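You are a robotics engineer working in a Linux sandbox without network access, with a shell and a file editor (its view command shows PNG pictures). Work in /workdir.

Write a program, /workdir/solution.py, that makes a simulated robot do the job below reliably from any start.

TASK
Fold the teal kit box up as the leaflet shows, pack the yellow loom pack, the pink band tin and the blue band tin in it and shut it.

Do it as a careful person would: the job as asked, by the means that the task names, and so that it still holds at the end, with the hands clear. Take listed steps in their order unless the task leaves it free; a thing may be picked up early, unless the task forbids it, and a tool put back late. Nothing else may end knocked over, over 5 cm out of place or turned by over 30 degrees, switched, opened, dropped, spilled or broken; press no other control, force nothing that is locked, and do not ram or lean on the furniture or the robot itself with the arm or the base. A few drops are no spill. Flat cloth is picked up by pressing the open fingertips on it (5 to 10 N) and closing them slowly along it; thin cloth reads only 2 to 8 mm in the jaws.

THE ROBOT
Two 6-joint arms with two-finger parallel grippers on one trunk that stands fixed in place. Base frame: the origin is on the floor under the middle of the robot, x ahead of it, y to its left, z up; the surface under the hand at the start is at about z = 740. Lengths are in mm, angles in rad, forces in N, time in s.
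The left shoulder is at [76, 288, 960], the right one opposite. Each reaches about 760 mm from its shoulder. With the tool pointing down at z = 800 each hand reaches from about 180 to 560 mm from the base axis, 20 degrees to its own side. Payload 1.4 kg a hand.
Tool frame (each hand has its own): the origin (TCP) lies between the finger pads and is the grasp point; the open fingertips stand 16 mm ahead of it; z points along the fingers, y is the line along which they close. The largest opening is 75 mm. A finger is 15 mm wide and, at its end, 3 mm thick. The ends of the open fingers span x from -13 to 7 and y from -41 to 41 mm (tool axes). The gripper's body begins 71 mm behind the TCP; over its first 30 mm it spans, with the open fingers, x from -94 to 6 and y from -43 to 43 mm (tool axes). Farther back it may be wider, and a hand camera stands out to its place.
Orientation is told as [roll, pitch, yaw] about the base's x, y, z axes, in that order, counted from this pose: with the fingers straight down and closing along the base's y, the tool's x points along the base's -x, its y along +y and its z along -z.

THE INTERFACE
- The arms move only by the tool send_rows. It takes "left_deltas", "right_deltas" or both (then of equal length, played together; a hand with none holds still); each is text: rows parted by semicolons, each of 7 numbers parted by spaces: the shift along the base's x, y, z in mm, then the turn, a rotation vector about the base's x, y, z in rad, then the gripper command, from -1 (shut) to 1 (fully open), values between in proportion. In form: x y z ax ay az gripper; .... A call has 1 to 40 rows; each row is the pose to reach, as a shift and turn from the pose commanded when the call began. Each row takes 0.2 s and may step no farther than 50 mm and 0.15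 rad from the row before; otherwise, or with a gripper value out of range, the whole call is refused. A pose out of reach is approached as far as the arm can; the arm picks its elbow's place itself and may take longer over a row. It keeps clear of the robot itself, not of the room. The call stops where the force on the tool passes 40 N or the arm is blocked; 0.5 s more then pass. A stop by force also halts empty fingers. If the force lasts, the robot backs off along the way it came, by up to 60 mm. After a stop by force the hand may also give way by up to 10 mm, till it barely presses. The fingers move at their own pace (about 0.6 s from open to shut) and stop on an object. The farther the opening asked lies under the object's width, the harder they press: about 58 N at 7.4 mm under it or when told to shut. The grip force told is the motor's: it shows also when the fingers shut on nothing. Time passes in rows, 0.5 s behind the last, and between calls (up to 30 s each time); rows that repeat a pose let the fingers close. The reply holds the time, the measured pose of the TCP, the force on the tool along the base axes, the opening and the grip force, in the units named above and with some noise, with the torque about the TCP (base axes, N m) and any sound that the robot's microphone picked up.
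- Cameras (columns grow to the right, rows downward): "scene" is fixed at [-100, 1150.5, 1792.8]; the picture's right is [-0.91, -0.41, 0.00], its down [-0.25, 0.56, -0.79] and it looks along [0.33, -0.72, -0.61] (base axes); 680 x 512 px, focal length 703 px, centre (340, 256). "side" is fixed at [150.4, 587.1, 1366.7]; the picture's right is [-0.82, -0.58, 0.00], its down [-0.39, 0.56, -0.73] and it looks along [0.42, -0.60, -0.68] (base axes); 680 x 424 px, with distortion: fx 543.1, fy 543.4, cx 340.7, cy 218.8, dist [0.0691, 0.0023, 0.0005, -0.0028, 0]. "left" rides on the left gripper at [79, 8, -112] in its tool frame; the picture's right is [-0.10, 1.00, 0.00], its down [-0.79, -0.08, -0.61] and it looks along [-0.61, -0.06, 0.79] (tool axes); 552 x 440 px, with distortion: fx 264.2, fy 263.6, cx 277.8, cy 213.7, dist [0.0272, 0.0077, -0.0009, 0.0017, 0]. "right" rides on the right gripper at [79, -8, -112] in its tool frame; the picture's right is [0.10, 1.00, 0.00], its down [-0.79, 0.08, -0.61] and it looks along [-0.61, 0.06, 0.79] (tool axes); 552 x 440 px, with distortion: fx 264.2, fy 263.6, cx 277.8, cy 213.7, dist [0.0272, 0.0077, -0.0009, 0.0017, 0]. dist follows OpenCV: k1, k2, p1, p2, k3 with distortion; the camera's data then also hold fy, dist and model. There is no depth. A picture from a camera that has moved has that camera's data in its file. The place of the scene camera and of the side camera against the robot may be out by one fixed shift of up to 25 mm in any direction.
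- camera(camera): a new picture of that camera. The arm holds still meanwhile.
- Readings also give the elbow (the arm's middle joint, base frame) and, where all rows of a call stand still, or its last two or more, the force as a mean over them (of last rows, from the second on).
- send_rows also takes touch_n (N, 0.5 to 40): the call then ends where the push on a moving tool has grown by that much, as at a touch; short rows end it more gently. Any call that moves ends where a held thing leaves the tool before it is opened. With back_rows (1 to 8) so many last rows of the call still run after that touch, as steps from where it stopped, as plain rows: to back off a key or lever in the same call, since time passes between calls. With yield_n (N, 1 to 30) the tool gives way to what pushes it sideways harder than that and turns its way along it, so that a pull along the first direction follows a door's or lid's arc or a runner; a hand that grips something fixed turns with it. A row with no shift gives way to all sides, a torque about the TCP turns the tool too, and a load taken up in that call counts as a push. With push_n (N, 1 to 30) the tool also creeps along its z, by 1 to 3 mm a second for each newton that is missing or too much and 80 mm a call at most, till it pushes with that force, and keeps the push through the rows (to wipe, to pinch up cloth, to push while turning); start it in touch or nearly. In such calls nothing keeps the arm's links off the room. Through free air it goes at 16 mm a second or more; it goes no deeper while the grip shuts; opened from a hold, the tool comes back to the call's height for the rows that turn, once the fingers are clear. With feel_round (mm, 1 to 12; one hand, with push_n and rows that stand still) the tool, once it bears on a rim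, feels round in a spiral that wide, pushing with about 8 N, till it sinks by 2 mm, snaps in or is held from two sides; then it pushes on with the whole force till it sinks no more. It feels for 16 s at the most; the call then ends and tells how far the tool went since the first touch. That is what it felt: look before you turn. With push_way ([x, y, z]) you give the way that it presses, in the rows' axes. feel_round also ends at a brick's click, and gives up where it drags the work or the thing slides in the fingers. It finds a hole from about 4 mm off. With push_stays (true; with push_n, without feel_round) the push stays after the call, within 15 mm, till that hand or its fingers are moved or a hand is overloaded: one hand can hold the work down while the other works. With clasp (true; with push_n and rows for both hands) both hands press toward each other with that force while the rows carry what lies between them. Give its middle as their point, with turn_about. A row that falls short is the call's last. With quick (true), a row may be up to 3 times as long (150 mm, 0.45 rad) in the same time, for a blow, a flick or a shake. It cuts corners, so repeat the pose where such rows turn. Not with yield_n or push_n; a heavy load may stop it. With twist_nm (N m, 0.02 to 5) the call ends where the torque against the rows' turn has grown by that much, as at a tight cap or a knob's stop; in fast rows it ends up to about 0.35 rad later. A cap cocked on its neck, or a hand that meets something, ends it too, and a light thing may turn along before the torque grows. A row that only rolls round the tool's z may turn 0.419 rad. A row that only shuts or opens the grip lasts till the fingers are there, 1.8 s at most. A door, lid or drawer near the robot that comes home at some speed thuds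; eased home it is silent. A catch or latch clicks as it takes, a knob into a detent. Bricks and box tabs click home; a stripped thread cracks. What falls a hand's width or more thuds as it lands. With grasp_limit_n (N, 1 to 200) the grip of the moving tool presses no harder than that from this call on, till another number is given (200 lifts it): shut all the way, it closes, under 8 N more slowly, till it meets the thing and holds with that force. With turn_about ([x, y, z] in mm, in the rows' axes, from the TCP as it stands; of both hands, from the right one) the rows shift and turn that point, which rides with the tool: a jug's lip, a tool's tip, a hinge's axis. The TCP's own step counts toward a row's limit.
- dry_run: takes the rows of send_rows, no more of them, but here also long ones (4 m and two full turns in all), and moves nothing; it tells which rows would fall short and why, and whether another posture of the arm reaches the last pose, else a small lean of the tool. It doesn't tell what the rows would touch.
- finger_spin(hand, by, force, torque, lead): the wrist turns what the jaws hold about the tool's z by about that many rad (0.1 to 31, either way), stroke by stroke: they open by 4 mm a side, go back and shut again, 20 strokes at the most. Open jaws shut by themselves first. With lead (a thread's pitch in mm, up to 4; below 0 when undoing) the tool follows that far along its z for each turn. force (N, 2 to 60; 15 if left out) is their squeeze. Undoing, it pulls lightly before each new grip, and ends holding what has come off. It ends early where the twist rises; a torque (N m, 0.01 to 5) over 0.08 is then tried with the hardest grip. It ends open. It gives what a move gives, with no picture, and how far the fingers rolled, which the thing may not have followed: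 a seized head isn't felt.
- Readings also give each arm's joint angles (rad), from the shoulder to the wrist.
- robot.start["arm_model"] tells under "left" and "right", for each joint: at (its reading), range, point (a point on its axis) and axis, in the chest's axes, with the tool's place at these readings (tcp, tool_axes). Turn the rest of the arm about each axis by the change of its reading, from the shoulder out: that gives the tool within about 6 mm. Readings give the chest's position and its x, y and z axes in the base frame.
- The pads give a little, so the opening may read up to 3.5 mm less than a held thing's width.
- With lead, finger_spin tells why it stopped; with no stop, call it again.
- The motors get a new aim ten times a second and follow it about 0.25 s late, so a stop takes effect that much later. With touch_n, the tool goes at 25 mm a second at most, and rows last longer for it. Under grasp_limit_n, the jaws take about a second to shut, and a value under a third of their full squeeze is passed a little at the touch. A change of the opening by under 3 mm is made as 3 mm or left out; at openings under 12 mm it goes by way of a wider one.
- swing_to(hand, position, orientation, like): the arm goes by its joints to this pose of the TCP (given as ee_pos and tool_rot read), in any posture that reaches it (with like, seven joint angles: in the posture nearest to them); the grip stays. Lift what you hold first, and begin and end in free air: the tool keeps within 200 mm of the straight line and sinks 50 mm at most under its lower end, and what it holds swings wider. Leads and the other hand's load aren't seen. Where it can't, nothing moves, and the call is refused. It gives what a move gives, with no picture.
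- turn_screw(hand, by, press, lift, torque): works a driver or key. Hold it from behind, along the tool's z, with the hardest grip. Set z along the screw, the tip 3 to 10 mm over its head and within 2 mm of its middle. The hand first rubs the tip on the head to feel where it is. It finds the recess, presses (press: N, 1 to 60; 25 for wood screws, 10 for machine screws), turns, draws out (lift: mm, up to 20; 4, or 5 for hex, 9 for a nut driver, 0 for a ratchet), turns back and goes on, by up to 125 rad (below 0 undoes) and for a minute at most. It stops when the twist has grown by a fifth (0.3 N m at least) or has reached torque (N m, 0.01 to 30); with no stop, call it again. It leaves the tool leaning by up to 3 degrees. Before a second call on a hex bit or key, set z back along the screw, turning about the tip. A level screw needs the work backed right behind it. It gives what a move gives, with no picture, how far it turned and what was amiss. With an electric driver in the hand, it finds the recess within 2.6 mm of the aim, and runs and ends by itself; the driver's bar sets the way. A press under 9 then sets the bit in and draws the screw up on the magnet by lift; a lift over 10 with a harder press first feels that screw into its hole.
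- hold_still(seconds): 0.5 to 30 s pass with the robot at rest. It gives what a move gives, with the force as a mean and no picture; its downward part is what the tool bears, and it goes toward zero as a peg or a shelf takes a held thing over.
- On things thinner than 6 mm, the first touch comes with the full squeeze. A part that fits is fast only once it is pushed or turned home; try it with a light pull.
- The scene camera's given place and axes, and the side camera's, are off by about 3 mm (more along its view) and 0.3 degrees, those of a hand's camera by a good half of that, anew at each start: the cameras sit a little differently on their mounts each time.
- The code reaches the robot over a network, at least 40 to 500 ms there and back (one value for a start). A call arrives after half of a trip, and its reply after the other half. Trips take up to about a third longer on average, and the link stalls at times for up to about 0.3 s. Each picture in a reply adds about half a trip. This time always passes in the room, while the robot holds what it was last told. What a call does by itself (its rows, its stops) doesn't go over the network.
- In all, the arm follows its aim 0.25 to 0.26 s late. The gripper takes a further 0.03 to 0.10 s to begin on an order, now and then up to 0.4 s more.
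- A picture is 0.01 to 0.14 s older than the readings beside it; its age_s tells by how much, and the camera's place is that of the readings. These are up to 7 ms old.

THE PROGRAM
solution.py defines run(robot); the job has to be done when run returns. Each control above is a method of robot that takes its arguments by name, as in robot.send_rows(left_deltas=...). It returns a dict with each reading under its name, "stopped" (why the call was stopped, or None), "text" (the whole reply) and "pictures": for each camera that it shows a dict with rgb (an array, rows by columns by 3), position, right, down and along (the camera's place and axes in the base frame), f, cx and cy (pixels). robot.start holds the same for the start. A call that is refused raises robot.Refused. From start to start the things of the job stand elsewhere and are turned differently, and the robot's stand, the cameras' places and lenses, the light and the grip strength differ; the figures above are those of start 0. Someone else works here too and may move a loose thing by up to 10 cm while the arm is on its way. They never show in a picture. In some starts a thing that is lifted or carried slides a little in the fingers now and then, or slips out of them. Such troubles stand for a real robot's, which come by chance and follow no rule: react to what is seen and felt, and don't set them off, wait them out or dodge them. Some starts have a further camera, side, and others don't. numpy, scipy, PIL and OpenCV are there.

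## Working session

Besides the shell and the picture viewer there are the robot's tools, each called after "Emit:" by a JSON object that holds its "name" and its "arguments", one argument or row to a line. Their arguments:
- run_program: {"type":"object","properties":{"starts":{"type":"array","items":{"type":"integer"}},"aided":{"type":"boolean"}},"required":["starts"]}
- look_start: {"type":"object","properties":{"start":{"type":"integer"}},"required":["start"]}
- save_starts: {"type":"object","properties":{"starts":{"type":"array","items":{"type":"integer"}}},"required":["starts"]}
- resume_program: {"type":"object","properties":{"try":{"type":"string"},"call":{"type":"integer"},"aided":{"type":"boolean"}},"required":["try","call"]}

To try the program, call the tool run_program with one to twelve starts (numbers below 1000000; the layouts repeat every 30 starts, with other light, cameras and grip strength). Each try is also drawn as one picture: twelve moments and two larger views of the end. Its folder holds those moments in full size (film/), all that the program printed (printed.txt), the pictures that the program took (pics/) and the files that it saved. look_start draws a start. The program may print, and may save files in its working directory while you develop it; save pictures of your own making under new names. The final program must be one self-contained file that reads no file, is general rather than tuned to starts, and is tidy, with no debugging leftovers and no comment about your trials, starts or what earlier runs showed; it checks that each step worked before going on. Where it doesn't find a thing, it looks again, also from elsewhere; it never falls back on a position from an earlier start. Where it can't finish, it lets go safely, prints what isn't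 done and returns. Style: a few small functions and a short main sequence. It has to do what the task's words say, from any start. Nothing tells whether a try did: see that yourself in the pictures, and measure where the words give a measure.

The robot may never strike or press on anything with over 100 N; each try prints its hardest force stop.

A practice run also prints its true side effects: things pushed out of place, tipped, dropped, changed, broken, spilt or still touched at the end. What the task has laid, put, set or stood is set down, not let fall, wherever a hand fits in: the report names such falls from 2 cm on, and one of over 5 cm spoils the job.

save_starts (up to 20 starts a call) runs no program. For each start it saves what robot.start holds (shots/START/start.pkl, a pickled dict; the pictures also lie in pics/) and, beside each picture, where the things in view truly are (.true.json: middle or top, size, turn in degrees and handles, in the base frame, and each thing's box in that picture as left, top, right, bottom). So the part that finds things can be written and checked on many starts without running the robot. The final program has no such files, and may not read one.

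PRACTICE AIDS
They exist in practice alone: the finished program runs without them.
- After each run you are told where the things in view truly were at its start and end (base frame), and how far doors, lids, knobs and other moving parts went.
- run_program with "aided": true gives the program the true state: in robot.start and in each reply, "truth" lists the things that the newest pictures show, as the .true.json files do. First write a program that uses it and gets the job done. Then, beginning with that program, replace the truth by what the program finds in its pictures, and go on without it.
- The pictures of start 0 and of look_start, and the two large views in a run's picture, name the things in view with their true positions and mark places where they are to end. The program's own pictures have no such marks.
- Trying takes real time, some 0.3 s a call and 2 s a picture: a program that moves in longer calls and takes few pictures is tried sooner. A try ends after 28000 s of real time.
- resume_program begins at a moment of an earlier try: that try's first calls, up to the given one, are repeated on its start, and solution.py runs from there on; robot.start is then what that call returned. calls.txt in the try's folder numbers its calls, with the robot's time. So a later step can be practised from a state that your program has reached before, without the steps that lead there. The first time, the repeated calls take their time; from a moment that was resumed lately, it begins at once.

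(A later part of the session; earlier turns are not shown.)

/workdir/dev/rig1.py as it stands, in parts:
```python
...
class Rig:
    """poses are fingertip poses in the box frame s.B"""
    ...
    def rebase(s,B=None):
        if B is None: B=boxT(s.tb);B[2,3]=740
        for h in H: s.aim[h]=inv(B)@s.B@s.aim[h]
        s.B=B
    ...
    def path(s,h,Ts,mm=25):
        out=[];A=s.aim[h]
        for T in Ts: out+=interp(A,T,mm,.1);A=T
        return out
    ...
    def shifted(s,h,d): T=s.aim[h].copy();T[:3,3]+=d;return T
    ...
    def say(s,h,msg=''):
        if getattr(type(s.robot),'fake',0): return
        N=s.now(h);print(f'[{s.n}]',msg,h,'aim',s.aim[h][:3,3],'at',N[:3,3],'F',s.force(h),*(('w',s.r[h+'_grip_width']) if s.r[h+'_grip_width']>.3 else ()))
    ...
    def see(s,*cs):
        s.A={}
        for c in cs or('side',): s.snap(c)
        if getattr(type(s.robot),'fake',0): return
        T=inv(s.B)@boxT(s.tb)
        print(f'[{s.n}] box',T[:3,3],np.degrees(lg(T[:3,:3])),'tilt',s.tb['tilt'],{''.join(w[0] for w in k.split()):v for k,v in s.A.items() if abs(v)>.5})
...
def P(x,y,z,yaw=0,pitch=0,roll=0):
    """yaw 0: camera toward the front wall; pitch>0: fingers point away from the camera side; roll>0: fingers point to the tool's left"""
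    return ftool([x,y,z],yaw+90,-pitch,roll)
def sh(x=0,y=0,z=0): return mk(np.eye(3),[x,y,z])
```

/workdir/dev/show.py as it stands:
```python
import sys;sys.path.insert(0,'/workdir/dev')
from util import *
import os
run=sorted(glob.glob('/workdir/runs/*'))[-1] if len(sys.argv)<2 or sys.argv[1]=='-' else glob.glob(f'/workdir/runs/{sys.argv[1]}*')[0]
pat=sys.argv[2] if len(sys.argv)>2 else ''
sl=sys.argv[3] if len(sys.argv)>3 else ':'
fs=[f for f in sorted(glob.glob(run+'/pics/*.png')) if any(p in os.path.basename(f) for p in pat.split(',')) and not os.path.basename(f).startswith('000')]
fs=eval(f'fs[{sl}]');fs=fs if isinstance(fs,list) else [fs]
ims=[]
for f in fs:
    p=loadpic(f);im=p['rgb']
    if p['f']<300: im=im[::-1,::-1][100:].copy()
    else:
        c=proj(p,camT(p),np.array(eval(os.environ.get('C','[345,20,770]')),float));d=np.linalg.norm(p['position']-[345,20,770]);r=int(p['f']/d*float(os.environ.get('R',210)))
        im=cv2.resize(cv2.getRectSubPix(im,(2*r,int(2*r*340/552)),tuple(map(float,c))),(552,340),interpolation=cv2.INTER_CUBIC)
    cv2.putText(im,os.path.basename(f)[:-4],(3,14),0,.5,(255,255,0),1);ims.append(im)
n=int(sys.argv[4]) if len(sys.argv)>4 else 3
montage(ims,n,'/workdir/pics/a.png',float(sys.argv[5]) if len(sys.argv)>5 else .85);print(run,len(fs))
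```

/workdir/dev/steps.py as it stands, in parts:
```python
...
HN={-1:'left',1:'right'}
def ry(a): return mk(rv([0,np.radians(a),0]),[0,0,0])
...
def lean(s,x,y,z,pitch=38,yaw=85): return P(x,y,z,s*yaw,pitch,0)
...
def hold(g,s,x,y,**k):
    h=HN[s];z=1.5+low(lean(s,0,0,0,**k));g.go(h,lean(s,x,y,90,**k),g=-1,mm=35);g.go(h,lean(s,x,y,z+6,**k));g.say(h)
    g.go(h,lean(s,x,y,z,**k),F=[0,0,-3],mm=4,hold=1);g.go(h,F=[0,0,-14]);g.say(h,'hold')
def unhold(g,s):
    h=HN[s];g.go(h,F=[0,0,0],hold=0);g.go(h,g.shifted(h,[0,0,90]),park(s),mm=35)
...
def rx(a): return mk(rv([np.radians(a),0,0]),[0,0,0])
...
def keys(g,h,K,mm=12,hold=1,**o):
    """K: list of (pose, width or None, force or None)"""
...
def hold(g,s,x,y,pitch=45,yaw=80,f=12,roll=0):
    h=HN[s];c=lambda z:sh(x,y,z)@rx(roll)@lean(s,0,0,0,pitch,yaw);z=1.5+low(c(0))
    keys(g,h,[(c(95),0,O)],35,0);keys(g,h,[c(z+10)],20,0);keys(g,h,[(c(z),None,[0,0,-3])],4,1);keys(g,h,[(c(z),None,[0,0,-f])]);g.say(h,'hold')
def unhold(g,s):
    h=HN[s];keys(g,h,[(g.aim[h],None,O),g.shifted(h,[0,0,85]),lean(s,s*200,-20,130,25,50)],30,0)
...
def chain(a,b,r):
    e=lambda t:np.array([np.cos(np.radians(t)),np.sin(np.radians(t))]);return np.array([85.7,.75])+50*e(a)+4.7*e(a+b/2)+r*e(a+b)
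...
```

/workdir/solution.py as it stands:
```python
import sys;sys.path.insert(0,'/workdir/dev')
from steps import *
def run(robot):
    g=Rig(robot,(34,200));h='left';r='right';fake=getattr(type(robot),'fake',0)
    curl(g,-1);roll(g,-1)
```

Emit:
{"name": "resume_program", "arguments": {
  "try": "034_start19",
  "call": 200,
  "aided": true
}}

```text
start 19: the program ran to its end; ended at 308 s after 25 calls; force stops 0; side effects: kit box is still touched; kit box left side is still touched; kit box left roll is still touched; kit box left inner is still touched; picture: runs/039_start19/film.png
truly, at the start (base frame, mm): teal kit box middle [334.0, 22.0, 741.0], turned -115.0 degrees; yellow loom pack middle [396.0, -427.0, 758.0], turned 152.0 degrees; teal kit box inside top [338.0, 20.0, 742.0], turned -115.0 degrees; pink band tin middle [467.0, -295.0, 757.0], turned 152.0 degrees; blue band tin middle [431.0, -361.0, 757.0], turned 152.0 degrees; teal kit box front wall middle [266.0, 53.0, 741.0], turned to 0.0 degrees (shut 90.0, open 0.0); teal kit box right front ear middle [223.0, -43.0, 741.0], turned to -0.0 degrees (shut 90.0, open 0.0); teal kit box right outer wall middle [288.0, -79.0, 741.0], turned to -0.0 degrees (shut 90.0, open 0.0); teal kit box right wall top middle [277.0, -104.0, 741.0], turned to -0.0 degrees (shut 90.0, open 0.0); teal kit box right inner wall middle [265.0, -128.0, 741.0], turned to -0.0 degrees (shut 90.0, open 0.0); teal kit box right back ear middle [358.0, -105.0, 741.0], turned to 0.0 degrees (shut 90.0, open 0.0); teal kit box back wall middle [403.0, -10.0, 741.0], turned to -0.0 degrees (shut 90.0, open 0.0); teal kit box left front ear middle [311.0, 149.0, 741.0], turned to -0.0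 degrees (shut 90.0, open 0.0); teal kit box left outer wall middle [381.0, 123.0, 741.0], turned to -0.0 degrees (shut 90.0, open 0.0); party goods board middle [431.0, -361.0, 744.0], turned 152.0 degrees; teal kit box left wall top middle [392.0, 148.0, 741.0], turned to -0.0 degrees (shut 90.0, open 0.0)
truly, at the end (base frame, mm): teal kit box middle [374.0, 81.0, 770.0], turned -95.0 degrees; yellow loom pack middle [396.0, -427.0, 758.0], turned 152.0 degrees; teal kit box inside top [378.0, 81.0, 771.0], turned -95.0 degrees; pink band tin middle [467.0, -295.0, 757.0], turned 152.0 degrees; blue band tin middle [431.0, -361.0, 757.0], turned 152.0 degrees; teal kit box left inner wall middle [380.0, 152.0, 840.0], turned to 108.7 degrees (shut 90.0, open 0.0); teal kit box left wall top middle [382.0, 175.0, 841.0], turned to 1.2 degrees (shut 90.0, open 0.0); teal kit box left outer wall middle [382.0, 170.0, 814.0], turned to 64.8 degrees (shut 90.0, open 0.0); teal kit box left front ear middle [340.0, 155.0, 818.0], turned to 101.0 degrees (shut 90.0, open 0.0); teal kit box right outer wall middle [365.0, -26.0, 746.0], turned to 2.5 degrees (shut 90.0, open 0.0); teal kit box left back ear middle [422.0, 148.0, 818.0], turned to 100.1 degrees (shut 90.0, open 0.0); teal kit box right back ear middle [426.0, -31.0, 766.0], turned to 1.3 degrees (shut 90.0, open 0.0); teal kit box right wall top middle [363.0, -53.0, 741.0], turned to 11.2 degrees (shut 90.0, open 0.0); teal kit box back wall middle [436.0, 71.0, 792.0], turned to 63.3 degrees (shut 90.0, open 0.0); teal kit box right front ear middle [305.0, -21.0, 767.0], turned to -1.3 degrees (shut 90.0, open 0.0); teal kit box right inner wall middle [361.0, -80.0, 741.0], turned to -0.0 degrees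 (shut 90.0, open 0.0)
truly, parts that move: teal kit box front wall turns from 90 (shut) to 0 (open) degrees: 0 at the start, 0 to 71.9 on the way, 71.7 at the end; teal kit box right front ear turns from 90 (shut) to 0 (open) degrees: -0 at the start, -1.3 to -0 on the way, -1.3 at the end; teal kit box right outer wall turns from 90 (shut) to 0 (open) degrees: -0 at the start, -0 to 2.5 on the way, 2.5 at the end; teal kit box right wall top turns from 90 (shut) to 0 (open) degrees: -0 at the start, -0 to 11.2 on the way, 11.2 at the end; teal kit box right inner wall turns from 90 (shut) to 0 (open) degrees: -0 at the start, -0 to -0 on the way, -0 at the end; teal kit box right back ear turns from 90 (shut) to 0 (open) degrees: 0 at the start, 0 to 1.3 on the way, 1.3 at the end; teal kit box back wall turns from 90 (shut) to 0 (open) degrees: -0 at the start, -0 to 68.7 on the way, 63.3 at the end; teal kit box left front ear turns from 90 (shut) to 0 (open) degrees: -0 at the start, -0 to 131.3 on the way, 101 at the end
[203]  left aim [-90.9  -0.   64.1] at [-95.5   2.2  62.8] F [ 1.3  0.2 -0.3] w 59.1
[204] box [1.  0.1 1. ] [0. 0. 0.] tilt 0 {'liw': 11.1, 'rbe': 0.9, 'lwt': 73.4, 'lfe': 80.8, 'rwt': 1.3, 'low': 24.8, 'lbe': 81.1, 'rfe': -1.3, 'bw': 64.4}
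[205]  left aim [-84.6  -0.   37.1] at [-87.5   2.2  37.5] F [ 1.2  0.4 -0.9] w 59.1
[206] box [1.  0.1 1. ] [0. 0. 0.] tilt 0 {'liw': 10.0, 'lfe': 80.8, 'rbe': 0.9, 'low': 3.6, 'lbe': 81.1, 'lwt': 126.7, 'rwt': 1.3, 'rfe': -1.3, 'bw': 64.4}
[208] box [1.  0.1 1. ] [0. 0. 0.] tilt 0 {'liw': 1.5, 'rbe': 0.9, 'rwt': 1.3, 'lwt': 64.8, 'lfe': 80.8, 'rfe': -1.3, 'low': 10.1, 'bw': 64.4, 'lbe': 81.1}
[209]  left aim [-103.5   -0.    34.5] at [-104.5    0.5   34.2] F [ 0.3 -0.2 -0.4] w 74.7
[210] box [1.  0.1 1. ] [0. 0. 0.] tilt 0 {'liw': 1.5, 'lwt': 64.8, 'low': 10.1, 'lfe': 80.8, 'rbe': 0.9, 'lbe': 81.1, 'rwt': 1.3, 'rfe': -1.3, 'bw': 64.4}
[211]  left aim [-56.5  -0.   59.6] at [-62.5   0.1  55.9] F [ 1.5  0.  -0.1] w 75.0
[213] box [1.  0.1 1. ] [0. 0. 0.] tilt 0 {'liw': 1.4, 'lwt': 64.6, 'low': 74.1, 'rbe': 0.9, 'lfe': 82.3, 'rwt': 1.3, 'lbe': 81.6, 'rfe': -1.3, 'bw': 64.4}
[214]  left aim [-68.6  -0.   38.9] at [-71.6   1.9  41.8] F [ 2.1  1.4 -4.2] w 49.5
[215] box [10.   0.7  1. ] [0. 0. 0.] tilt 0 {'liw': 108.2, 'lwt': 1.7, 'low': 61.4, 'lfe': 92.4, 'row': 0.8, 'rbe': 0.9, 'lbe': 91.7, 'rwt': 1.2, 'bw': 63.9, 'rfe': -1.3}
[216]  left aim [-73.7  -0.   22.5] at [-63.8   5.   40.2] F [  0.3   4.2 -14.2] w 49.5
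[217] box [9.9 1.7 1. ] [0. 0. 0.] tilt 0 {'liw': 108.2, 'low': 77.6, 'lfe': 128.3, 'row': 0.8, 'rbe': 0.9, 'lbe': 124.7, 'rwt': 1.2, 'bw': 68.0, 'rfe': -1.3, 'fw': 71.1}
[218]  left aim [-79.9  -0.   16.1] at [-64.    5.6  39.8] F [  0.2   6.  -19.1] w 49.5
[219] box [9.9 1.7 1. ] [ 0.  0. -1.] tilt 0 {'liw': 108.3, 'low': 78.7, 'lfe': 131.3, 'row': 0.8, 'rbe': 0.9, 'lbe': 127.5, 'rwt': 1.2, 'bw': 68.7, 'rfe': -1.3, 'fw': 71.9}
[220]  left aim [-83.5   0.   14. ] at [-64.2   6.5  39.4] F [  0.2   6.5 -20.1] w 49.5
[222] box [9.9 1.7 1. ] [ 0.  0. -1.] tilt 0 {'liw': 109.2, 'lwt': -0.6, 'low': 78.6, 'lfe': 131.2, 'row': 0.8, 'rbe': 0.9, 'lbe': 127.5, 'rwt': 1.2, 'bw': 68.6, 'rfe': -1.3, 'fw': 71.7}
[225] box [ 3.8  3.3 30. ] [ 0.  0. -1.] tilt 13 {'liw': 108.7, 'lwt': 1.2, 'low': 64.8, 'lfe': 101.0, 'row': 2.5, 'lbe': 100.1, 'rbe': 1.3, 'rwt': 11.2, 'bw': 63.3, 'rfe': -1.3}
```

```bash
cd /workdir; cat >> dev/steps.py <<'E'
def curl(g,s,pitch=25):
    h=HN[s];J=lambda x,z,r,w=60:sh(s*x,0,z)@ry(s*r)@P(0,0,0,0,pitch,0)@sh(0,s*w/2);F=lambda f,z:[-s*f,0,z]
    keys(g,h,[(J(205,60,30),60,O),J(195,9,40),J(170,9,40)],20,0)
    c=lambda a,b:chain(a,b,24)
    keys(g,h,[J(160,24,40),(J(*c(25,35),38),None,F(.7,0)),J(*c(33,65),35),(J(*c(28,100),33),None,F(1.2,-.3)),(J(*c(15,130),30),None,F(1,-1.5)),(J(*c(8,160),25),None,F(0,-3.5))],10);g.say(h);g.see(h)
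    keys(g,h,[(J(*c(15,130),30),None,O),J(*c(18,100),33),J(*c(18,70),35),J(165,45,35,75)],10,0);g.see(h)
def roll(g,s,pitch=25):
    h=HN[s];J=lambda x,z,r,w=75,f=0,fz=0:(sh(s*x,0,z)@ry(s*r)@P(0,0,0,0,pitch,0)@sh(0,s*w/2),w,[-s*f,0,fz])
    c=lambda a,r=38:(86.5+r*np.cos(np.radians(a))+2*np.sin(np.radians(a)),r*np.sin(np.radians(a))-2*np.cos(np.radians(a)))
    keys(g,h,[J(160,45,40),J(150,6,45),J(133,5,45),J(*c(25,42),45,75,.7,.7),J(*c(50),45,75,1.2,.7),J(*c(75),45,75,1.7),J(*c(92),45,75,2)],10);g.say(h);g.see(h,'scene')
    keys(g,h,[J(*c(92),45,42,2),J(*c(92,34),25,40,2,-1)],8);g.say(h);g.see(h)
    keys(g,h,[J(*c(92,28),10,36,1.5,-2),J(*c(92,24),2,28,1,-2)],8);g.say(h);g.see(h)
    keys(g,h,[J(*c(92,18),0,16,0,-2)],6);g.say(h);g.see(h)
    keys(g,h,[J(83.5,14,0,0,0,-2)],6,hold=3);g.say(h);g.see(h,'scene')
    keys(g,h,[(g.aim[h],g.r[h+'_grip_width']+18,O),g.aim[h],g.shifted(h,[0,0,80])],15);g.see(h,'scene')
E
python3 dev/fake.py 19 34 200 | tail -3
```

```text
ok 220 calls 23 s
```

Emit:
{"name": "resume_program", "arguments": {
  "try": "034_start19",
  "call": 200,
  "aided": true
}}

```text
start 19: the program ran to its end; ended at 307 s after 20 calls; force stops 0; side effects: kit box is still touched; picture: runs/040_start19/film.png
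truly, at the start (base frame, mm): teal kit box middle [334.0, 22.0, 741.0], turned -115.0 degrees; yellow loom pack middle [396.0, -427.0, 758.0], turned 152.0 degrees; teal kit box inside top [338.0, 20.0, 742.0], turned -115.0 degrees; pink band tin middle [467.0, -295.0, 757.0], turned 152.0 degrees; blue band tin middle [431.0, -361.0, 757.0], turned 152.0 degrees; teal kit box front wall middle [266.0, 53.0, 741.0], turned to 0.0 degrees (shut 90.0, open 0.0); teal kit box right front ear middle [223.0, -43.0, 741.0], turned to -0.0 degrees (shut 90.0, open 0.0); teal kit box right outer wall middle [288.0, -79.0, 741.0], turned to -0.0 degrees (shut 90.0, open 0.0); teal kit box right wall top middle [277.0, -104.0, 741.0], turned to -0.0 degrees (shut 90.0, open 0.0); teal kit box right inner wall middle [265.0, -128.0, 741.0], turned to -0.0 degrees (shut 90.0, open 0.0); teal kit box right back ear middle [358.0, -105.0, 741.0], turned to 0.0 degrees (shut 90.0, open 0.0); teal kit box back wall middle [403.0, -10.0, 741.0], turned to -0.0 degrees (shut 90.0, open 0.0); teal kit box left front ear middle [311.0, 149.0, 741.0], turned to -0.0 degrees (shut 90.0, open 0.0); teal kit box left outer wall middle [381.0, 123.0, 741.0], turned to -0.0 degrees (shut 90.0, open 0.0); party goods board middle [431.0, -361.0, 744.0], turned 152.0 degrees; teal kit box left wall top middle [392.0, 148.0, 741.0], turned to -0.0 degrees (shut 90.0, open 0.0)
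truly, at the end (base frame, mm): teal kit box middle [371.0, 84.0, 741.0], turned -94.0 degrees; yellow loom pack middle [396.0, -427.0, 758.0], turned 152.0 degrees; teal kit box inside top [375.0, 84.0, 742.0], turned -94.0 degrees; pink band tin middle [467.0, -295.0, 757.0], turned 152.0 degrees; blue band tin middle [431.0, -361.0, 757.0], turned 152.0 degrees; teal kit box right outer wall middle [364.0, -26.0, 741.0], turned to 0.6 degrees (shut 90.0, open 0.0); teal kit box right back ear middle [425.0, -25.0, 762.0], turned to 0.9 degrees (shut 90.0, open 0.0); teal kit box left inner wall middle [378.0, 179.0, 797.0], turned to 66.3 degrees (shut 90.0, open 0.0); teal kit box right wall top middle [362.0, -54.0, 742.0], turned to 1.2 degrees (shut 90.0, open 0.0); teal kit box left wall top middle [379.0, 200.0, 784.0], turned to 32.2 degrees (shut 90.0, open 0.0); teal kit box right front ear middle [304.0, -17.0, 762.0], turned to -1.3 degrees (shut 90.0, open 0.0); teal kit box left front ear middle [337.0, 174.0, 771.0], turned to 80.9 degrees (shut 90.0, open 0.0); teal kit box right inner wall middle [360.0, -80.0, 743.0], turned to -0.0 degrees (shut 90.0, open 0.0); teal kit box back wall middle [433.0, 80.0, 764.0], turned to 64.9 degrees (shut 90.0, open 0.0); teal kit box left outer wall middle [378.0, 185.0, 761.0], turned to 53.5 degrees (shut 90.0, open 0.0); teal kit box left back ear middle [418.0, 168.0, 771.0], turned to 81.1 degrees (shut 90.0, open 0.0)
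truly, parts that move: teal kit box front wall turns from 90 (shut) to 0 (open) degrees: 0 at the start, 0 to 68.6 on the way, 68.6 at the end; teal kit box right front ear turns from 90 (shut) to 0 (open) degrees: -0 at the start, -1.3 to -0 on the way, -1.3 at the end; teal kit box right outer wall turns from 90 (shut) to 0 (open) degrees: -0 at the start, -0 to 0.7 on the way, 0.6 at the end; teal kit box right wall top turns from 90 (shut) to 0 (open) degrees: -0 at the start, -0 to 1.3 on the way, 1.2 at the end; teal kit box right inner wall turns from 90 (shut) to 0 (open) degrees: -0 at the start, -0 to -0 on the way, -0 at the end; teal kit box right back ear turns from 90 (shut) to 0 (open) degrees: 0 at the start, 0 to 0.9 on the way, 0.9 at the end; teal kit box back wall turns from 90 (shut) to 0 (open) degrees: -0 at the start, -0 to 64.9 on the way, 64.9 at the end; teal kit box left front ear turns from 90 (shut) to 0 (open) degrees: -0 at the start, -0 to 114.8 on the way, 80.9 at the end
[202]  left aim [-84.7  -0.   30.1] at [-88.5  -2.4  25.7] F [-0.1 -1.1 -1.1] w 58.8
[203] box [1.  0.1 1. ] [0. 0. 0.] tilt 0 {'liw': 9.2, 'lfe': 84.1, 'rbe': 0.9, 'lwt': 141.6, 'lbe': 84.0, 'rwt': 1.3, 'rfe': -1.3, 'bw': 64.4}
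[205] box [1.  0.1 1. ] [0. 0. 0.] tilt 0 {'liw': 1.5, 'rbe': 0.9, 'rwt': 1.3, 'lwt': 72.8, 'rfe': -1.3, 'lfe': 80.9, 'low': 9.7, 'bw': 64.4, 'lbe': 81.1}
[206]  left aim [-60.7  -0.   64.6] at [-60.2  -0.9  65.7] F [ 2.2 -0.  -0.4] w 75.0
[208] box [1.  0.1 1. ] [0. 0. 0.] tilt 0 {'liw': 1.2, 'lwt': 66.9, 'rbe': 0.9, 'low': 85.0, 'lfe': 89.9, 'rwt': 1.3, 'lbe': 88.0, 'rfe': -1.3, 'bw': 64.4}
[209]  left aim [-69.2  -0.   42.5] at [-63.2  -2.4  46. ] F [ 1.3  0.3 -2.9] w 39.0
[210] box [1.  0.1 1. ] [0. 0. 0.] tilt 0 {'lwt': 56.6, 'liw': 25.2, 'low': 96.2, 'row': 0.7, 'lfe': 112.3, 'rbe': 0.9, 'lbe': 109.6, 'rwt': 1.3, 'rfe': -1.3, 'bw': 64.2}
[211]  left aim [-73.7  -0.   24.5] at [-64.2  -0.6  41.1] F [  1.5   4.7 -17.4] w 30.3
[212] box [1.  0.1 1. ] [0. 0. 0.] tilt 0 {'lwt': 21.9, 'liw': 84.4, 'low': 99.4, 'row': 0.6, 'lfe': 114.7, 'rbe': 0.9, 'lbe': 110.8, 'rwt': 1.3, 'rfe': -1.3, 'fw': 68.6}
[213]  left aim [-79.9  -0.   18.1] at [-68.    0.2  40.8] F [  0.7   6.7 -23.2] w 26.7
[214] box [1.  0.1 1. ] [0. 0. 0.] tilt 0 {'lwt': -3.4, 'liw': 114.9, 'low': 96.6, 'row': 0.6, 'lfe': 106.8, 'rbe': 0.9, 'lbe': 104.1, 'rwt': 1.3, 'rfe': -1.3, 'bw': 64.2}
[215]  left aim [-83.5   0.   14. ] at [-78.2   0.8  40.1] F [  2.    8.  -27.3] w 18.3
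[217] box [1.  0.1 1. ] [0. 0. 0.] tilt 0 {'lwt': 9.2, 'liw': 122.3, 'low': 90.5, 'row': 0.6, 'lfe': 90.2, 'rbe': 0.9, 'lbe': 90.2, 'rwt': 1.3, 'rfe': -1.3, 'bw': 64.9}
[220] box [1.  0.1 1. ] [0. 0. 0.] tilt 0 {'row': 0.6, 'rbe': 0.9, 'liw': 66.3, 'rwt': 1.2, 'lwt': 32.2, 'rfe': -1.3, 'lfe': 80.9, 'bw': 64.9, 'low': 53.5, 'lbe': 81.1}
```

```bash
cd /workdir; C=[370,130,790] R=200 python3 dev/show.py - left 0:9 3 .75
```

```text
/workdir/runs/040_start19 8
```

View /workdir/pics/a.png

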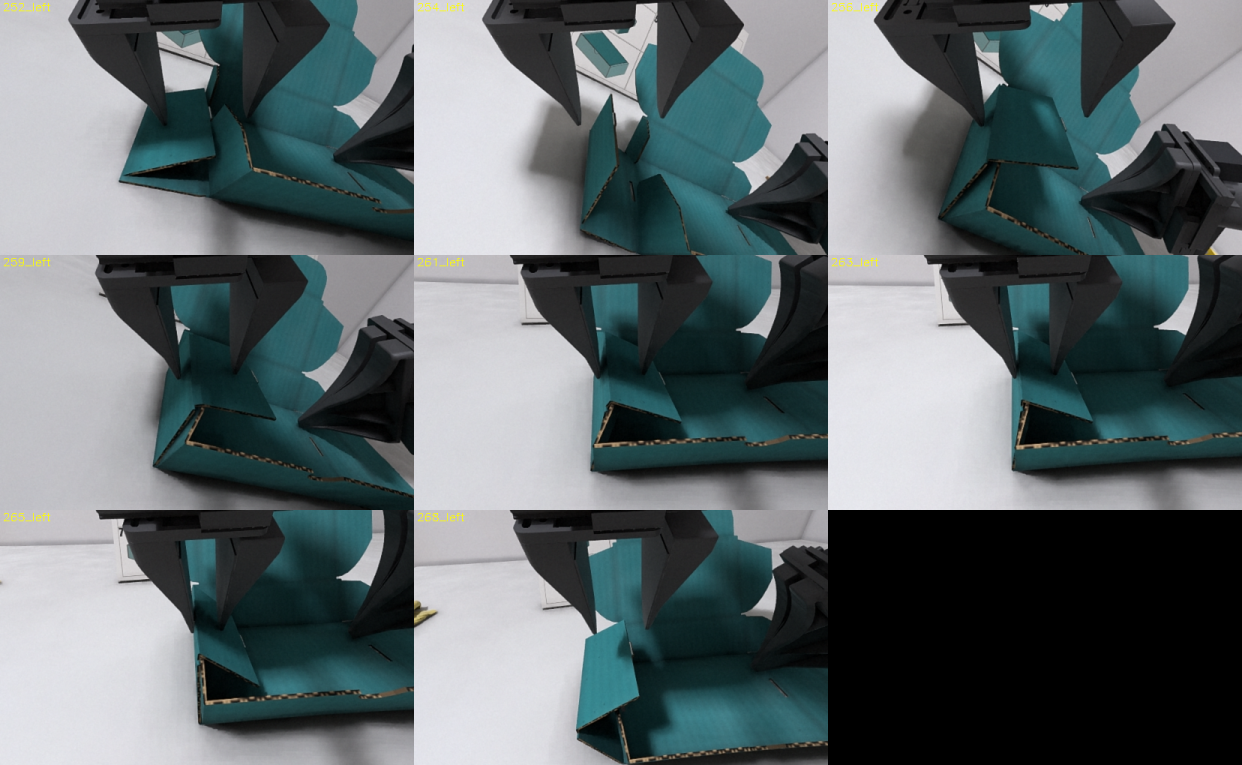

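```bash
cd /workdir; grep -h -A3 "flat" runs/03[12]*/printed.txt | cut -c1-220 | head -20; cat runs/029*/printed.txt | cut -c1-200 | tail -8;  cat runs/030*/printed.txt | cut -c1-200 | tail -14; python3 -c "
import numpy as np;np.set_printoptions(precision=1,suppress=True,linewidth=200);print(np.load('dev/half.npy').tolist())"; which gcc cc g++ clang
```

```text
[155] flat left aim [-40.    0.9   6.6] at [-55.5 -38.7   7.7] F [  2.6   3.5 -12.8] w 36.3
[157] box [ 0. 30.  1.] [  0.   0. -17.] tilt 0 {'fw': 15.4, 'rbe': 0.9, 'rwt': 1.1, 'rfe': 1.3, 'bw': 67.8, 'rlw': 1.4, 'l': -1.7}
[160] box [ 0. 30.  1.] [  0.   0. -17.] tilt 0 {'rbe': 0.9, 'rwt': 1.1, 'rfe': 1.3, 'bw': 67.8, 'fw': 24.4, 'rlw': 1.4, 'l': -1.7}
Traceback (most recent call last):
--
[160] flat left aim [-30.    0.9   6.6] at [-30.8 -11.1  13.7] F [  1.3   2.6 -12.2] w 36.3
[162] box [-2.  5.  1.] [ 0.  0. -4.] tilt 0 {'fw': 140.3, 'rbe': 0.9, 'rfe': -5.0, 'rwt': 1.3, 'lfe': -5.0, 'bw': 70.2, 'rlw': 1.4, 'lbe': 15.3}
[165] box [-3.  5.  1.] [ 0.  0. -4.] tilt 0 {'rbe': 0.9, 'rwt': 1.3, 'fw': 74.0, 'rfe': -1.3, 'bw': 70.1, 'rlw': 1.4, 'lfe': -1.3, 'l': -1.2}
[168] box [0. 0. 1.] [0. 0. 0.] tilt 0 {'lfe': -1.3, 'rbe': 0.9, 'rwt': 1.3, 'rfe': -1.3, 'bw': 70.1, 'rlw': 1.4}
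[137] box [-7.3 75.7  8. ] [ 0.  0. -1.] tilt 4 {'rbe': -3.8, 'row': 3.0, 'rwt': 1.4, 'rlw': -1.3, 'rfe': 1.1, 'bw': 133.8, 'llw': 1.2, 'l': -1.8}
[138] box [-7.3 10.7  8. ] [ 0.  0. -1.] tilt 4 {'rbe': -3.8, 'row': 3.0, 'rwt': 1.4, 'rlw': -1.3, 'rfe': 1.1, 'bw': 133.8, 'llw': 1.2, 'l': -1.8}
[140] box [-0.2 10.5  1. ] [0. 0. 2.] tilt 0 {'rbe': 1.6, 'row': -1.0, 'rwt': 1.3, 'llw': 1.4, 'rlw': 1.8, 'bw': 135.0, 'l': -1.3, 'rfe': 1.1}
[142] box [-0.5 12.5  1. ] [0. 0. 2.] tilt 0 {'llw': 1.4, 'lbe': -2.3, 'rlw': 1.5, 'rwt': 1.3, 'bw': 139.9, 'l': -1.3, 'rbe': -2.6, 'rfe': 1.1}
[143]  left aim [-50.  19.   5.] at [-52.3  16.4   4.5] F [ 1.   0.3 -4.4]
[145] box [ 19.  -47.6   1. ] [ 0.  0. 37.] tilt 0 {'bw': 90.7, 'rfe': 1.1, 'rwt': 1.3, 'lbe': 12.0, 'l': -0.9, 'rlw': 1.4, 'llw': 1.4}
[148] box [ 20.  -47.4   1. ] [ 0.  0. 37.] tilt 0 {'rfe': 1.1, 'rwt': 1.2, 'bw': 80.2, 'l': -1.0, 'llw': 1.4, 'rlw': 1.4, 'lbe': 12.0, 'tf': -0.9}
[151] box [ 20.  -47.4   1. ] [ 0.  0. 37.] tilt 0 {'rfe': 1.1, 'rwt': 1.2, 'rlw': 1.4, 'llw': 1.4, 'fw': 24.4, 'bw': 80.2, 'tf': -0.9, 'l': -1.0}
[366.  82. 740.] -90.0
[148] hold right aim [62.  22.   6.5] at [66.1 16.1 -0.6] F [ -0.2   0.2 -10.4]
[151] box [0. 0. 1.] [0. 0. 0.] tilt 0 {'row': 0.9, 'rbe': 0.9, 'fw': 24.4, 'rwt': 1.3, 'bw': 70.5, 'rfe': 1.4, 'rlw': 1.4, 'l': -1.2}
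[152] flat left aim [-45. -18.   5.] at [-46.7 -20.8   3.2] F [ 0.  -0.1 -2. ]
[153] box [-2.  7.  1.] [ 0.  0. -5.] tilt 0 {'row': 0.7, 'rbe': 0.9, 'fw': 24.5, 'rwt': 1.3, 'bw': 69.5, 'rfe': 1.4, 'lbe': 15.4}
[156] box [-2.  7.  1.] [ 0.  0. -5.] tilt 0 {'row': 0.7, 'rbe': 0.9, 'rwt': 1.3, 'bw': 69.5, 'rfe': 1.4, 'fw': 24.5, 'rlw': 1.4, 'l': -1.3}
[159] box [-2.  7.  1.] [ 0.  0. -5.] tilt 0 {'lfe': -1.2, 'row': 0.7, 'rbe': 0.9, 'rwt': 1.3, 'bw': 69.5, 'rfe': 1.4, 'rlw': 1.4}
[160] ear left aim [-55.9 -40.4  16. ] at [-55.3 -41.3  15.8] F [-0.5 -0.2  0. ]
[162] box [-2.  7.  1.] [ 0.  0. -5.] tilt 0 {'row': 0.7, 'rbe': 0.9, 'lfe': -1.0, 'fw': 18.1, 'rwt': 1.3, 'bw': 69.5, 'rfe': 1.4, 'rlw': 1.4}
[164] box [-2.  7.  1.] [ 0.  0. -5.] tilt 0 {'row': 0.7, 'rbe': 0.9, 'rwt': 1.3, 'lfe': -1.0, 'bw': 69.5, 'rfe': 1.4, 'rlw': 1.4}
[167] box [-2.  7.  1.] [ 0.  0. -5.] tilt 0 {'lbe': 3.7, 'row': 0.7, 'rbe': 0.9, 'rwt': 1.3, 'llw': 1.2, 'bw': 69.8, 'rfe': 1.3}
[168] ear left aim [-55.9  40.4  16. ] at [-57.7  40.1  15.9] F [ 0.7  0.3 -0.9]
[170] box [1. 8. 1.] [ 0.  0. -6.] tilt 0 {'lbe': 26.5, 'row': 0.7, 'rbe': 0.9, 'rwt': 1.3, 'bw': 70.4, 'rfe': 1.3, 'llw': 1.2}
[172] box [1. 8. 1.] [ 0.  0. -6.] tilt 0 {'row': 0.7, 'rbe': 0.9, 'rwt': 1.3, 'bw': 70.4, 'lbe': 26.5, 'rfe': 1.3, 'lfe': -1.0}
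[[0.0, -91.0], [7.5, -94.0], [10.5, -101.2], [83.5, -101.2], [83.5, -99.6], [105.0, -98.3], [129.8, -83.8], [129.8, -56.7], [129.8, -52.6], [136.5, -52.6], [136.5, -48.8], [189.0, -45.7], [189.0, 45.7], [136.5, 48.8], [136.5, 52.6], [129.8, 52.6], [129.8, 56.7], [129.8, 83.8], [105.0, 98.3], [83.5, 99.6], [77.0, 103.5], [86.0, 106.0], [96.4, 113.0], [107.5, 127.0], [118.5, 146.0], [118.5, 182.0], [77.0, 196.5], [77.0, 201.0], [72.0, 201.0], [72.0, 228.0], [65.6, 241.5], [52.0, 245.8], [0.0, 245.8]]which: no gcc in (/usr/local/sbin:/usr/local/bin:/usr/sbin:/usr/bin:/sbin:/bin)
which: no cc in (/usr/local/sbin:/usr/local/bin:/usr/sbin:/usr/bin:/sbin:/bin)
which: no g++ in (/usr/local/sbin:/usr/local/bin:/usr/sbin:/usr/bin:/sbin:/bin)
which: no clang in (/usr/local/sbin:/usr/local/bin:/usr/sbin:/usr/bin:/sbin:/bin)
```

```bash
cd /workdir; for r in 027 028 029 030 032; do echo "== $r"; tail -n +4 runs/$r*/solution.py; done; ls runs/030*/st* runs/029*/st* | xargs -n1 basename | tr '\n' ' '; ls -d runs/03[01]*; head -c 600 runs/030*/calls.txt | head -3; tail -22 runs/030*/calls.txt | cut -c1-100
```

```text
== 027
    g=Rig(robot,(23,74));h='left';fake=getattr(type(robot),'fake',0)
    keys(g,h,[(P(-110,60,90,0,10),55,O)],30,0)
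    p,z=lift_edge(g,h,'left back ear',-1,129.8,70,46.5)
    G=P(-81,76,z+18,0,8,0)
    keys(g,h,[p(-42,z+20),(sh(-4)@G,6),(G,0),G,G],8);g.say(h,'pinch');g.see(h)
    unhold(g,1);g.see('scene')
    Gl=inv(Wb(0))@G
    keys(g,h,[Wb(t)@Gl for t in(10,20,30,40)],8);g.say(h,'up');g.see('scene',h)
== 028
    g=Rig(robot,(27,108));h='left';fake=getattr(type(robot),'fake',0)
    G=P(-81,76,19.6,0,8,0);Gl=inv(Wb(0))@G
    keys(g,h,[Wb(t)@Gl for t in(30,20)],8)
    hold(g,1,30,-80,pitch=45);g.see('scene')
    tilt=lambda a:sh(0,-51,.75)@rx(a)@sh(0,51,-.75)
    keys(g,h,[tilt(a)@Wb(20-a*.35)@Gl for a in(10,20,30,40,50)],10);g.say(h,'tilt');g.see('scene',h)
    keys(g,h,[tilt(a)@Wb(20-a*.35)@Gl for a in(40,30,22)],10)
    unhold(g,1)
    keys(g,h,[tilt(a)@Wb(t)@Gl for a,t in((12,25),(0,35),(0,48))],10);g.say(h,'up');g.see('scene',h)
    r='right';Gr=inv(Wb(90))@P(103,51,28,90,45,0)
    keys(g,r,[(Wb(55)@Gr@sh(0,0,-70),30)],30);g.see(r)
    keys(g,r,[Wb(50)@Gr@sh(0,0,-20),Wb(48)@Gr],12);g.see(r)
    keys(g,r,[(Wb(48)@Gr,0)],hold=3);g.say(r,'pinch');g.see(r,'scene')
== 029
    g=Rig(robot,(28,130));h='left';r='right';fake=getattr(type(robot),'fake',0)
    Gr=inv(Wb(90))@P(103,51,28,90,45,0)
    q=lambda x,z:Wb(48)@P(x-27.5,27,z,0,8,0)
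    keys(g,h,[(q(-53.5,19),55),q(-85,19),q(-105,12),q(-115,4),q(-117,0)],10);g.see(h)
    keys(g,h,[q(-117,15),q(-125,50)],12);g.see(h)
    keys(g,h,[(lean(-1,-190,20,100,35,70),0)],30,0)
    keys(g,r,[sh(0,(t-48)/87*65)@Wb(t)@Gr for t in range(55,136,10)],12);g.say(r);g.see('scene')
    g.rebase(g.B@sh(0,65));g.see(h)
    c=lambda x,y,z:lean(-1,x,y,z,40,70)
    keys(g,h,[c(-60,30,70),c(-50,27,38),(c(-50,27,28),None,[0,0,-1])],12);g.see(h)
    keys(g,r,[(Wb(135)@Gr,20),Wb(135)@Gr@sh(0,0,-60)],12,0);g.see(r)
    keys(g,h,[c(-50,21,16),(c(-50,19,5),None,[0,0,-4])],5);g.say(h);g.see(r,'scene')
    keys(g,h,[(c(-50,22,17),None,O),c(-50,34,28),c(-50,48,32),c(-60,62,32)],6);g.see(r,'scene')
    keys(g,h,[c(-100,70,70),c(-180,60,110)],20);g.see(h,'scene')
== 030
    g=Rig(robot,(29,138));h='left';r='right';fake=getattr(type(robot),'fake',0)
    Gr=inv(Wb(90))@P(103,51,28,90,45,0)
    keys(g,r,[(Wb(141)@Gr,None,[0,0,-2])],12);g.see('scene')
    keys(g,r,[sh(0,(t-141)/61*55)@rz((141-t)/61*7)@Wb(t)@Gr for t in range(130,79,-10)],12)
    keys(g,r,[(g.aim[r],25,O),g.aim[r]@sh(0,0,-70)],12,0);g.see('scene');g.rebase(g.B@sh(0,-55)@rz(7) if fake else None);print(g.B[:3,3],g.tb['yaw'])
    keys(g,r,[lean(1,150,-10,100,45,70)],30,0)
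    hold(g,1,62,22,roll=12,yaw=75)
    front(g);ear(g,-1,-1);ear(g,-1,1)
== 032
    g=Rig(robot,(30,148));h='left';r='right';fake=getattr(type(robot),'fake',0)
    keys(g,r,[(g.aim[r],None,[0,0,-18])])
    front(g)
    if not fake: g.rebase()
    ear(g,-1,-1);ear(g,-1,1,70)
st131.pkl st132.pkl st133.pkl st134.pkl st135.pkl st136.pkl st137.pkl st138.pkl st139.pkl st140.pkl st141.pkl st142.pkl st143.pkl st144.pkl st145.pkl st146.pkl st147.pkl st148.pkl st149.pkl st150.pkl st151.pkl st139.pkl st140.pkl st141.pkl st142.pkl st143.pkl st144.pkl st145.pkl st146.pkl st147.pkl st148.pkl st149.pkl st150.pkl st151.pkl st152.pkl st153.pkl st154.pkl st155.pkl st156.pkl st157.pkl st158.pkl st159.pkl st160.pkl st161.pkl st162.pkl st163.pkl st164.pkl st165.pkl st166.pkl st167.pkl st168.pkl st169.pkl st170.pkl st171.pkl st172.pkl runs/030_start19
runs/031_start19
1 2.2 s send_rows
2 4.4 s send_rows
3 4.5 s camera
151 219.0 s camera
152 223.4 s send_rows
153 223.5 s camera
154 227.2 s send_rows
155 227.2 s camera
156 227.4 s camera
157 229.0 s send_rows
158 230.6 s send_rows
159 230.7 s camera
160 234.4 s send_rows
161 234.5 s camera
162 234.7 s camera
163 238.5 s send_rows
164 238.6 s camera
165 240.0 s send_rows
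166 241.6 s send_rows
167 241.7 s camera
168 245.4 s send_rows
169 245.4 s camera
170 245.6 s camera
171 249.4 s send_rows
172 249.5 s camera
```

```bash
cd /workdir; cat > solution.py <<'E'
import sys;sys.path.insert(0,'/workdir/dev')
from steps import *
def run(robot):
    g=Rig(robot,(29,142));h='left';r='right';fake=getattr(type(robot),'fake',0)
    keys(g,r,[lean(1,190,0,110,45,70)],30,0)
    hold(g,1,155,0,roll=0,yaw=70,f=20);g.see(r)
    c=lambda x,y,z:lean(-1,x,y,z,40,70)
    for y,z,f in((20,24,3),(16,18,6),(13,14,10),(12,12,16),(11,10,22)):
        keys(g,h,[(c(-50,y,z),None,[0,0,-f])],5);g.say(h);g.see(r)
    keys(g,h,[(c(-50,16,18),None,[0,0,-3]),(c(-50,22,24),None,O),c(-50,34,32),c(-50,48,36),c(-60,64,36)],6);g.see(r,'scene')
    keys(g,h,[c(-100,70,70),c(-180,60,110)],20);g.see(h,'scene')
E
python3 dev/fake.py 19 29 142 | tail -3
```

```text
ok 164 calls 23 s
```

Emit:
{"name": "resume_program", "arguments": {
  "try": "029_start19",
  "call": 142,
  "aided": true
}}

```text
start 19: the program ran to its end; ended at 232 s after 22 calls; force stops 0; side effects: kit box right inner is still touched; picture: runs/041_start19/film.png
truly, at the start (base frame, mm): teal kit box middle [334.0, 22.0, 741.0], turned -115.0 degrees; yellow loom pack middle [396.0, -427.0, 758.0], turned 152.0 degrees; teal kit box inside top [338.0, 20.0, 742.0], turned -115.0 degrees; pink band tin middle [467.0, -295.0, 757.0], turned 152.0 degrees; blue band tin middle [431.0, -361.0, 757.0], turned 152.0 degrees; teal kit box front wall middle [266.0, 53.0, 741.0], turned to 0.0 degrees (shut 90.0, open 0.0); teal kit box right front ear middle [223.0, -43.0, 741.0], turned to -0.0 degrees (shut 90.0, open 0.0); teal kit box right outer wall middle [288.0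, -79.0, 741.0], turned to -0.0 degrees (shut 90.0, open 0.0); teal kit box right wall top middle [277.0, -104.0, 741.0], turned to -0.0 degrees (shut 90.0, open 0.0); teal kit box right inner wall middle [265.0, -128.0, 741.0], turned to -0.0 degrees (shut 90.0, open 0.0); teal kit box right back ear middle [358.0, -105.0, 741.0], turned to 0.0 degrees (shut 90.0, open 0.0); teal kit box back wall middle [403.0, -10.0, 741.0], turned to -0.0 degrees (shut 90.0, open 0.0); teal kit box left front ear middle [311.0, 149.0, 741.0], turned to -0.0 degrees (shut 90.0, open 0.0); teal kit box left outer wall middle [381.0, 123.0, 741.0], turned to -0.0 degrees (shut 90.0, open 0.0); party goods board middle [431.0, -361.0, 744.0], turned 152.0 degrees; teal kit box left wall top middle [392.0, 148.0, 741.0], turned to -0.0 degrees (shut 90.0, open 0.0)
truly, at the end (base frame, mm): teal kit box middle [429.0, 71.0, 741.0], turned -95.0 degrees; yellow loom pack middle [396.0, -427.0, 758.0], turned 152.0 degrees; teal kit box inside top [433.0, 70.0, 742.0], turned -95.0 degrees; pink band tin middle [467.0, -295.0, 757.0], turned 152.0 degrees; blue band tin middle [431.0, -361.0, 757.0], turned 152.0 degrees; teal kit box right inner wall middle [414.0, -94.0, 741.0], turned to 0.3 degrees (shut 90.0, open 0.0); teal kit box right wall top middle [416.0, -67.0, 741.0], turned to -0.2 degrees (shut 90.0, open 0.0); teal kit box right outer wall middle [419.0, -40.0, 741.0], turned to -0.0 degrees (shut 90.0, open 0.0); teal kit box right front ear middle [347.0, -28.0, 751.0], turned to 1.1 degrees (shut 90.0, open 0.0); teal kit box left lid wing middle [476.0, 163.0, 842.0], turned to 1.5 degrees (shut 90.0, open 0.0); teal kit box right back ear middle [480.0, -36.0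, 766.0], turned to -36.6 degrees (shut 90.0, open 0.0); teal kit box right lid wing middle [458.0, -28.0, 842.0], turned to 1.5 degrees (shut 90.0, open 0.0); teal kit box left inner wall middle [444.0, 235.0, 742.0], turned to 1.3 degrees (shut 90.0, open 0.0); teal kit box left back ear middle [497.0, 167.0, 766.0], turned to -29.0 degrees (shut 90.0, open 0.0); teal kit box left wall top middle [442.0, 208.0, 741.0], turned to 1.3 degrees (shut 90.0, open 0.0); teal kit box left outer wall middle [439.0, 181.0, 741.0], turned to 0.0 degrees (shut 90.0, open 0.0)
truly, parts that move: teal kit box front wall turns from 90 (shut) to 0 (open) degrees: 0 at the start, 0 to 24.4 on the way, 24.4 at the end; teal kit box right front ear turns from 90 (shut) to 0 (open) degrees: -0 at the start, -0 to 1.1 on the way, 1.1 at the end; teal kit box right outer wall turns from 90 (shut) to 0 (open) degrees: -0 at the start, -1 to 3 on the way, -0 at the end; teal kit box right wall top turns from 90 (shut) to 0 (open) degrees: -0 at the start, -0.2 to 1.4 on the way, -0.2 at the end; teal kit box right inner wall turns from 90 (shut) to 0 (open) degrees: -0 at the start, -0 to 0.3 on the way, 0.3 at the end; teal kit box right back ear turns from 90 (shut) to 0 (open) degrees: 0 at the start, -36.6 to 1.6 on the way, -36.6 at the end; teal kit box back wall turns from 90 (shut) to 0 (open) degrees: -0 at the start, -0 to 163.3 on the way, 120.8 at the end; teal kit box left front ear turns from 90 (shut) to 0 (open) degrees: -0 at the start, -0 to -0 on the way, 0 at the end
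[147] hold right aim [155.    0.    5.7] at [161.6 -11.5  -3.8] F [ -1.2   1.3 -18.5]
[148] box [-0.5 12.5  1. ] [0. 0. 2.] tilt 0 {'llw': 1.4, 'lbe': -4.5, 'bw': 141.2, 'l': -1.3, 'rfe': 1.1, 'rbe': -4.2, 'rlw': 1.5}
[149]  left aim [-50.  20.  24.] at [-50.2  25.8  33.6] F [ 1.8  0.6 -6.6]
[150] box [-0.5 12.5  1. ] [0. 0. 2.] tilt 0 {'llw': 1.4, 'lbe': -9.6, 'bw': 145.8, 'l': -1.3, 'rfe': 1.1, 'rlw': 1.5, 'rbe': -8.8}
[151]  left aim [-50.  16.  18.] at [-50.9  23.2  29.6] F [  2.5   0.6 -10. ]
[152] box [-0.5 12.5  1. ] [0. 0. 2.] tilt 0 {'lbe': -19.9, 'llw': 1.4, 'bw': 150.5, 'rfe': 1.1, 'l': -1.3, 'rlw': 1.5, 'rbe': -18.3}
[153]  left aim [-50.  13.  14.] at [-53.   31.3  21.8] F [ 0.7 -2.6 -9.7]
[154] box [-0.5 12.5  1. ] [0. 0. 2.] tilt 0 {'lbe': -28.5, 'llw': 1.4, 'bw': 152.8, 'rlw': 1.5, 'rfe': 1.1, 'lwt': 1.3, 'l': -1.3}
[155]  left aim [-50.  12.  12.] at [-54.   31.5  18. ] F [  0.5  -3.3 -13.4]
[156] box [-0.5 12.5  1. ] [0. 0. 2.] tilt 0 {'lbe': -40.0, 'bw': 156.6, 'llw': 1.4, 'rlw': 1.5, 'rfe': 1.1, 'lwt': 1.3, 'rbe': -36.6}
[157]  left aim [-50.  11.  10.] at [-56.1  30.8  11.4] F [  0.1  -4.1 -16.6]
[158] box [-0.5 12.5  1. ] [0. 0. 2.] tilt 0 {'lbe': -62.0, 'bw': 163.3, 'llw': 1.4, 'rlw': 1.5, 'rfe': 1.1, 'lwt': 1.3, 'l': -1.3}
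[161] box [-0.5 12.5  1. ] [0. 0. 2.] tilt 0 {'lbe': -29.0, 'llw': 1.4, 'rfe': 1.1, 'bw': 120.8, 'lwt': 1.3, 'l': -1.3, 'rbe': -36.6}
[164] box [-0.5 12.5  1. ] [0. 0. 2.] tilt 0 {'rfe': 1.1, 'llw': 1.5, 'rbe': -36.6, 'rlw': 1.5, 'liw': 1.3, 'lbe': -29.0, 'lwt': 1.3}
```

```bash
cd /workdir; C=[430,70,790] R=200 python3 dev/show.py - left,right,scene 1: 4 .6; grep -h '"teal kit box back wall"' -A12 runs/041*/pics/*.true.json 2>/dev/null | head -5; ls runs/041*/
```

```text
/workdir/runs/041_start19 10
calls.txt
film
film.png
pics
printed.txt
solution.py
st143.pkl
st144.pkl
st145.pkl
st146.pkl
st147.pkl
st148.pkl
st149.pkl
st150.pkl
st151.pkl
st152.pkl
st153.pkl
st154.pkl
st155.pkl
st156.pkl
st157.pkl
st158.pkl
st159.pkl
st160.pkl
st161.pkl
st162.pkl
st163.pkl
st164.pkl
```

View /workdir/pics/a.png

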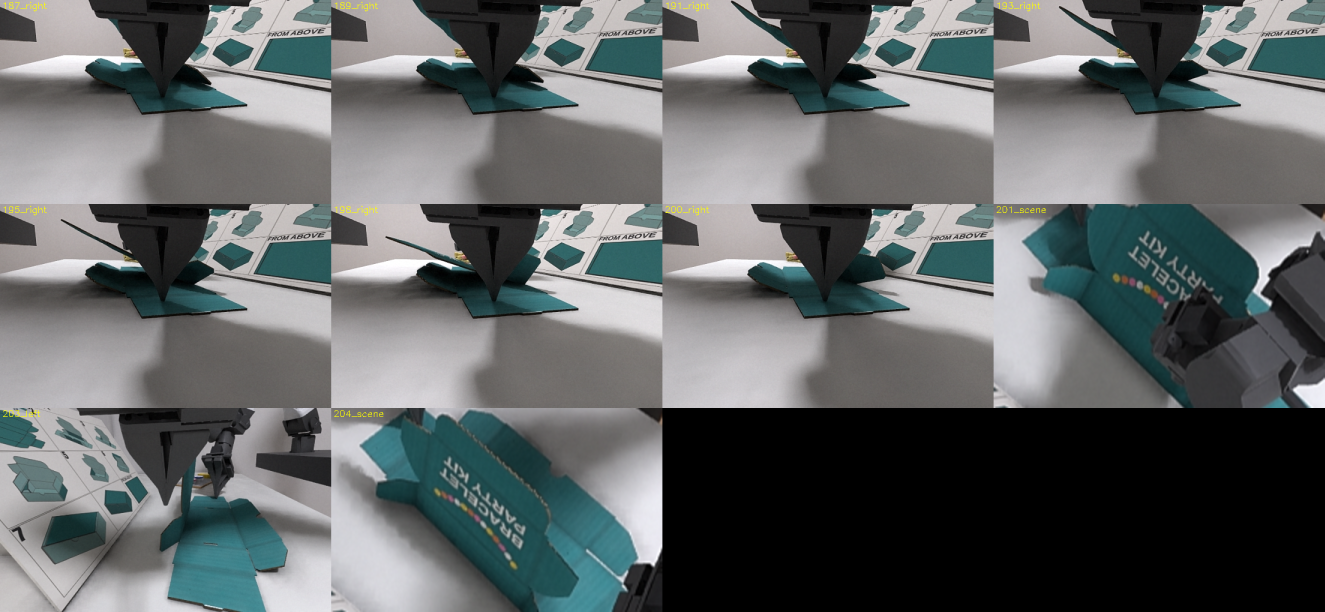

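```bash
cd /workdir; cat >> dev/steps.py <<'E'
def front(g,s=-1,w=36,x=-10):
    h=HN[s];c=lambda y,z,r:sh(x,y,z)@rx(r)@lean(s,0,0,0,20,90)@sh(0,-s*w/2)
    keys(g,h,[(c(-112,70,15),w,O)],30,0);keys(g,h,[c(-108,6,18)],20,0)
    e=lambda t,o=13:c(-51-50*np.cos(np.radians(t))+o*.3,50*np.sin(np.radians(t))-o*.95,18)
    a=lambda t,r,l:c(-51-r*np.cos(np.radians(t)),r*np.sin(np.radians(t))+1,l)
    keys(g,h,[(e(24),None,[0,1,0]),(e(35),None,[0,1.5,0]),e(48),e(60),e(72),(a(90,38,15),None,[0,2,0])],7);g.say(h);g.see(h)
    keys(g,h,[(a(110,38,12),None,[0,2.5,-1]),(a(130,38,8),None,[0,2.5,-2.5])],7);g.say(h);g.see(h)
    keys(g,h,[(a(145,38,8),None,[0,2.5,-6])],7);g.say(h);g.see(h)
    keys(g,h,[(a(154,38,8),None,[0,2.5,-10])],7);g.say(h);g.see(h)
    keys(g,h,[(a(140,38,8),None,[0,1,-2]),(a(120,38,8),None,O),a(100,38,10),a(75,38,15),c(-66,80,15)],10);g.see(h,'scene')
def ear(g,s,t,th=90):
    h=HN[s];k=np.cos(np.radians(th))
    p=lambda x,y,r,z=16,pt=48:sh(s*x,t*(y+z*k),z)@rx(t*r)@lean(s,0,0,0,pt,72)
    keys(g,h,[(p(170,95,-5,70),0,O)],30,0);keys(g,h,[p(112,90,-5)],20);g.see(h)
    A=[p(118,55,0),p(116,36,8),p(105,24,12),p(86,20,14),p(70,22,16),p(62,26,16)]
    keys(g,h,A,10);g.say(h,'ear');g.see(h)
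    keys(g,h,A[-2:2:-1]+[p(112,22,12),p(150,22,10,50)],10);g.see(h)
E
cat > solution.py <<'E'
import sys;sys.path.insert(0,'/workdir/dev')
from steps import *
def run(robot):
    g=Rig(robot,(41,164));h='left';r='right';fake=getattr(type(robot),'fake',0)
    g.rebase()
    keys(g,h,[lean(-1,-150,-60,110,25,80)],30,0)
    front(g)
    unhold(g,1);g.see('scene');g.rebase();hold(g,1,62,0,roll=5,yaw=75,f=20)
    ear(g,-1,-1);ear(g,-1,1)
E
python3 dev/fake.py 19 41 164 | tail -3
```

```text
   #181 arms 12 beam 148 table 112
   #182 arms 14 beam 147 table 33
ok 198 calls 49 s
```

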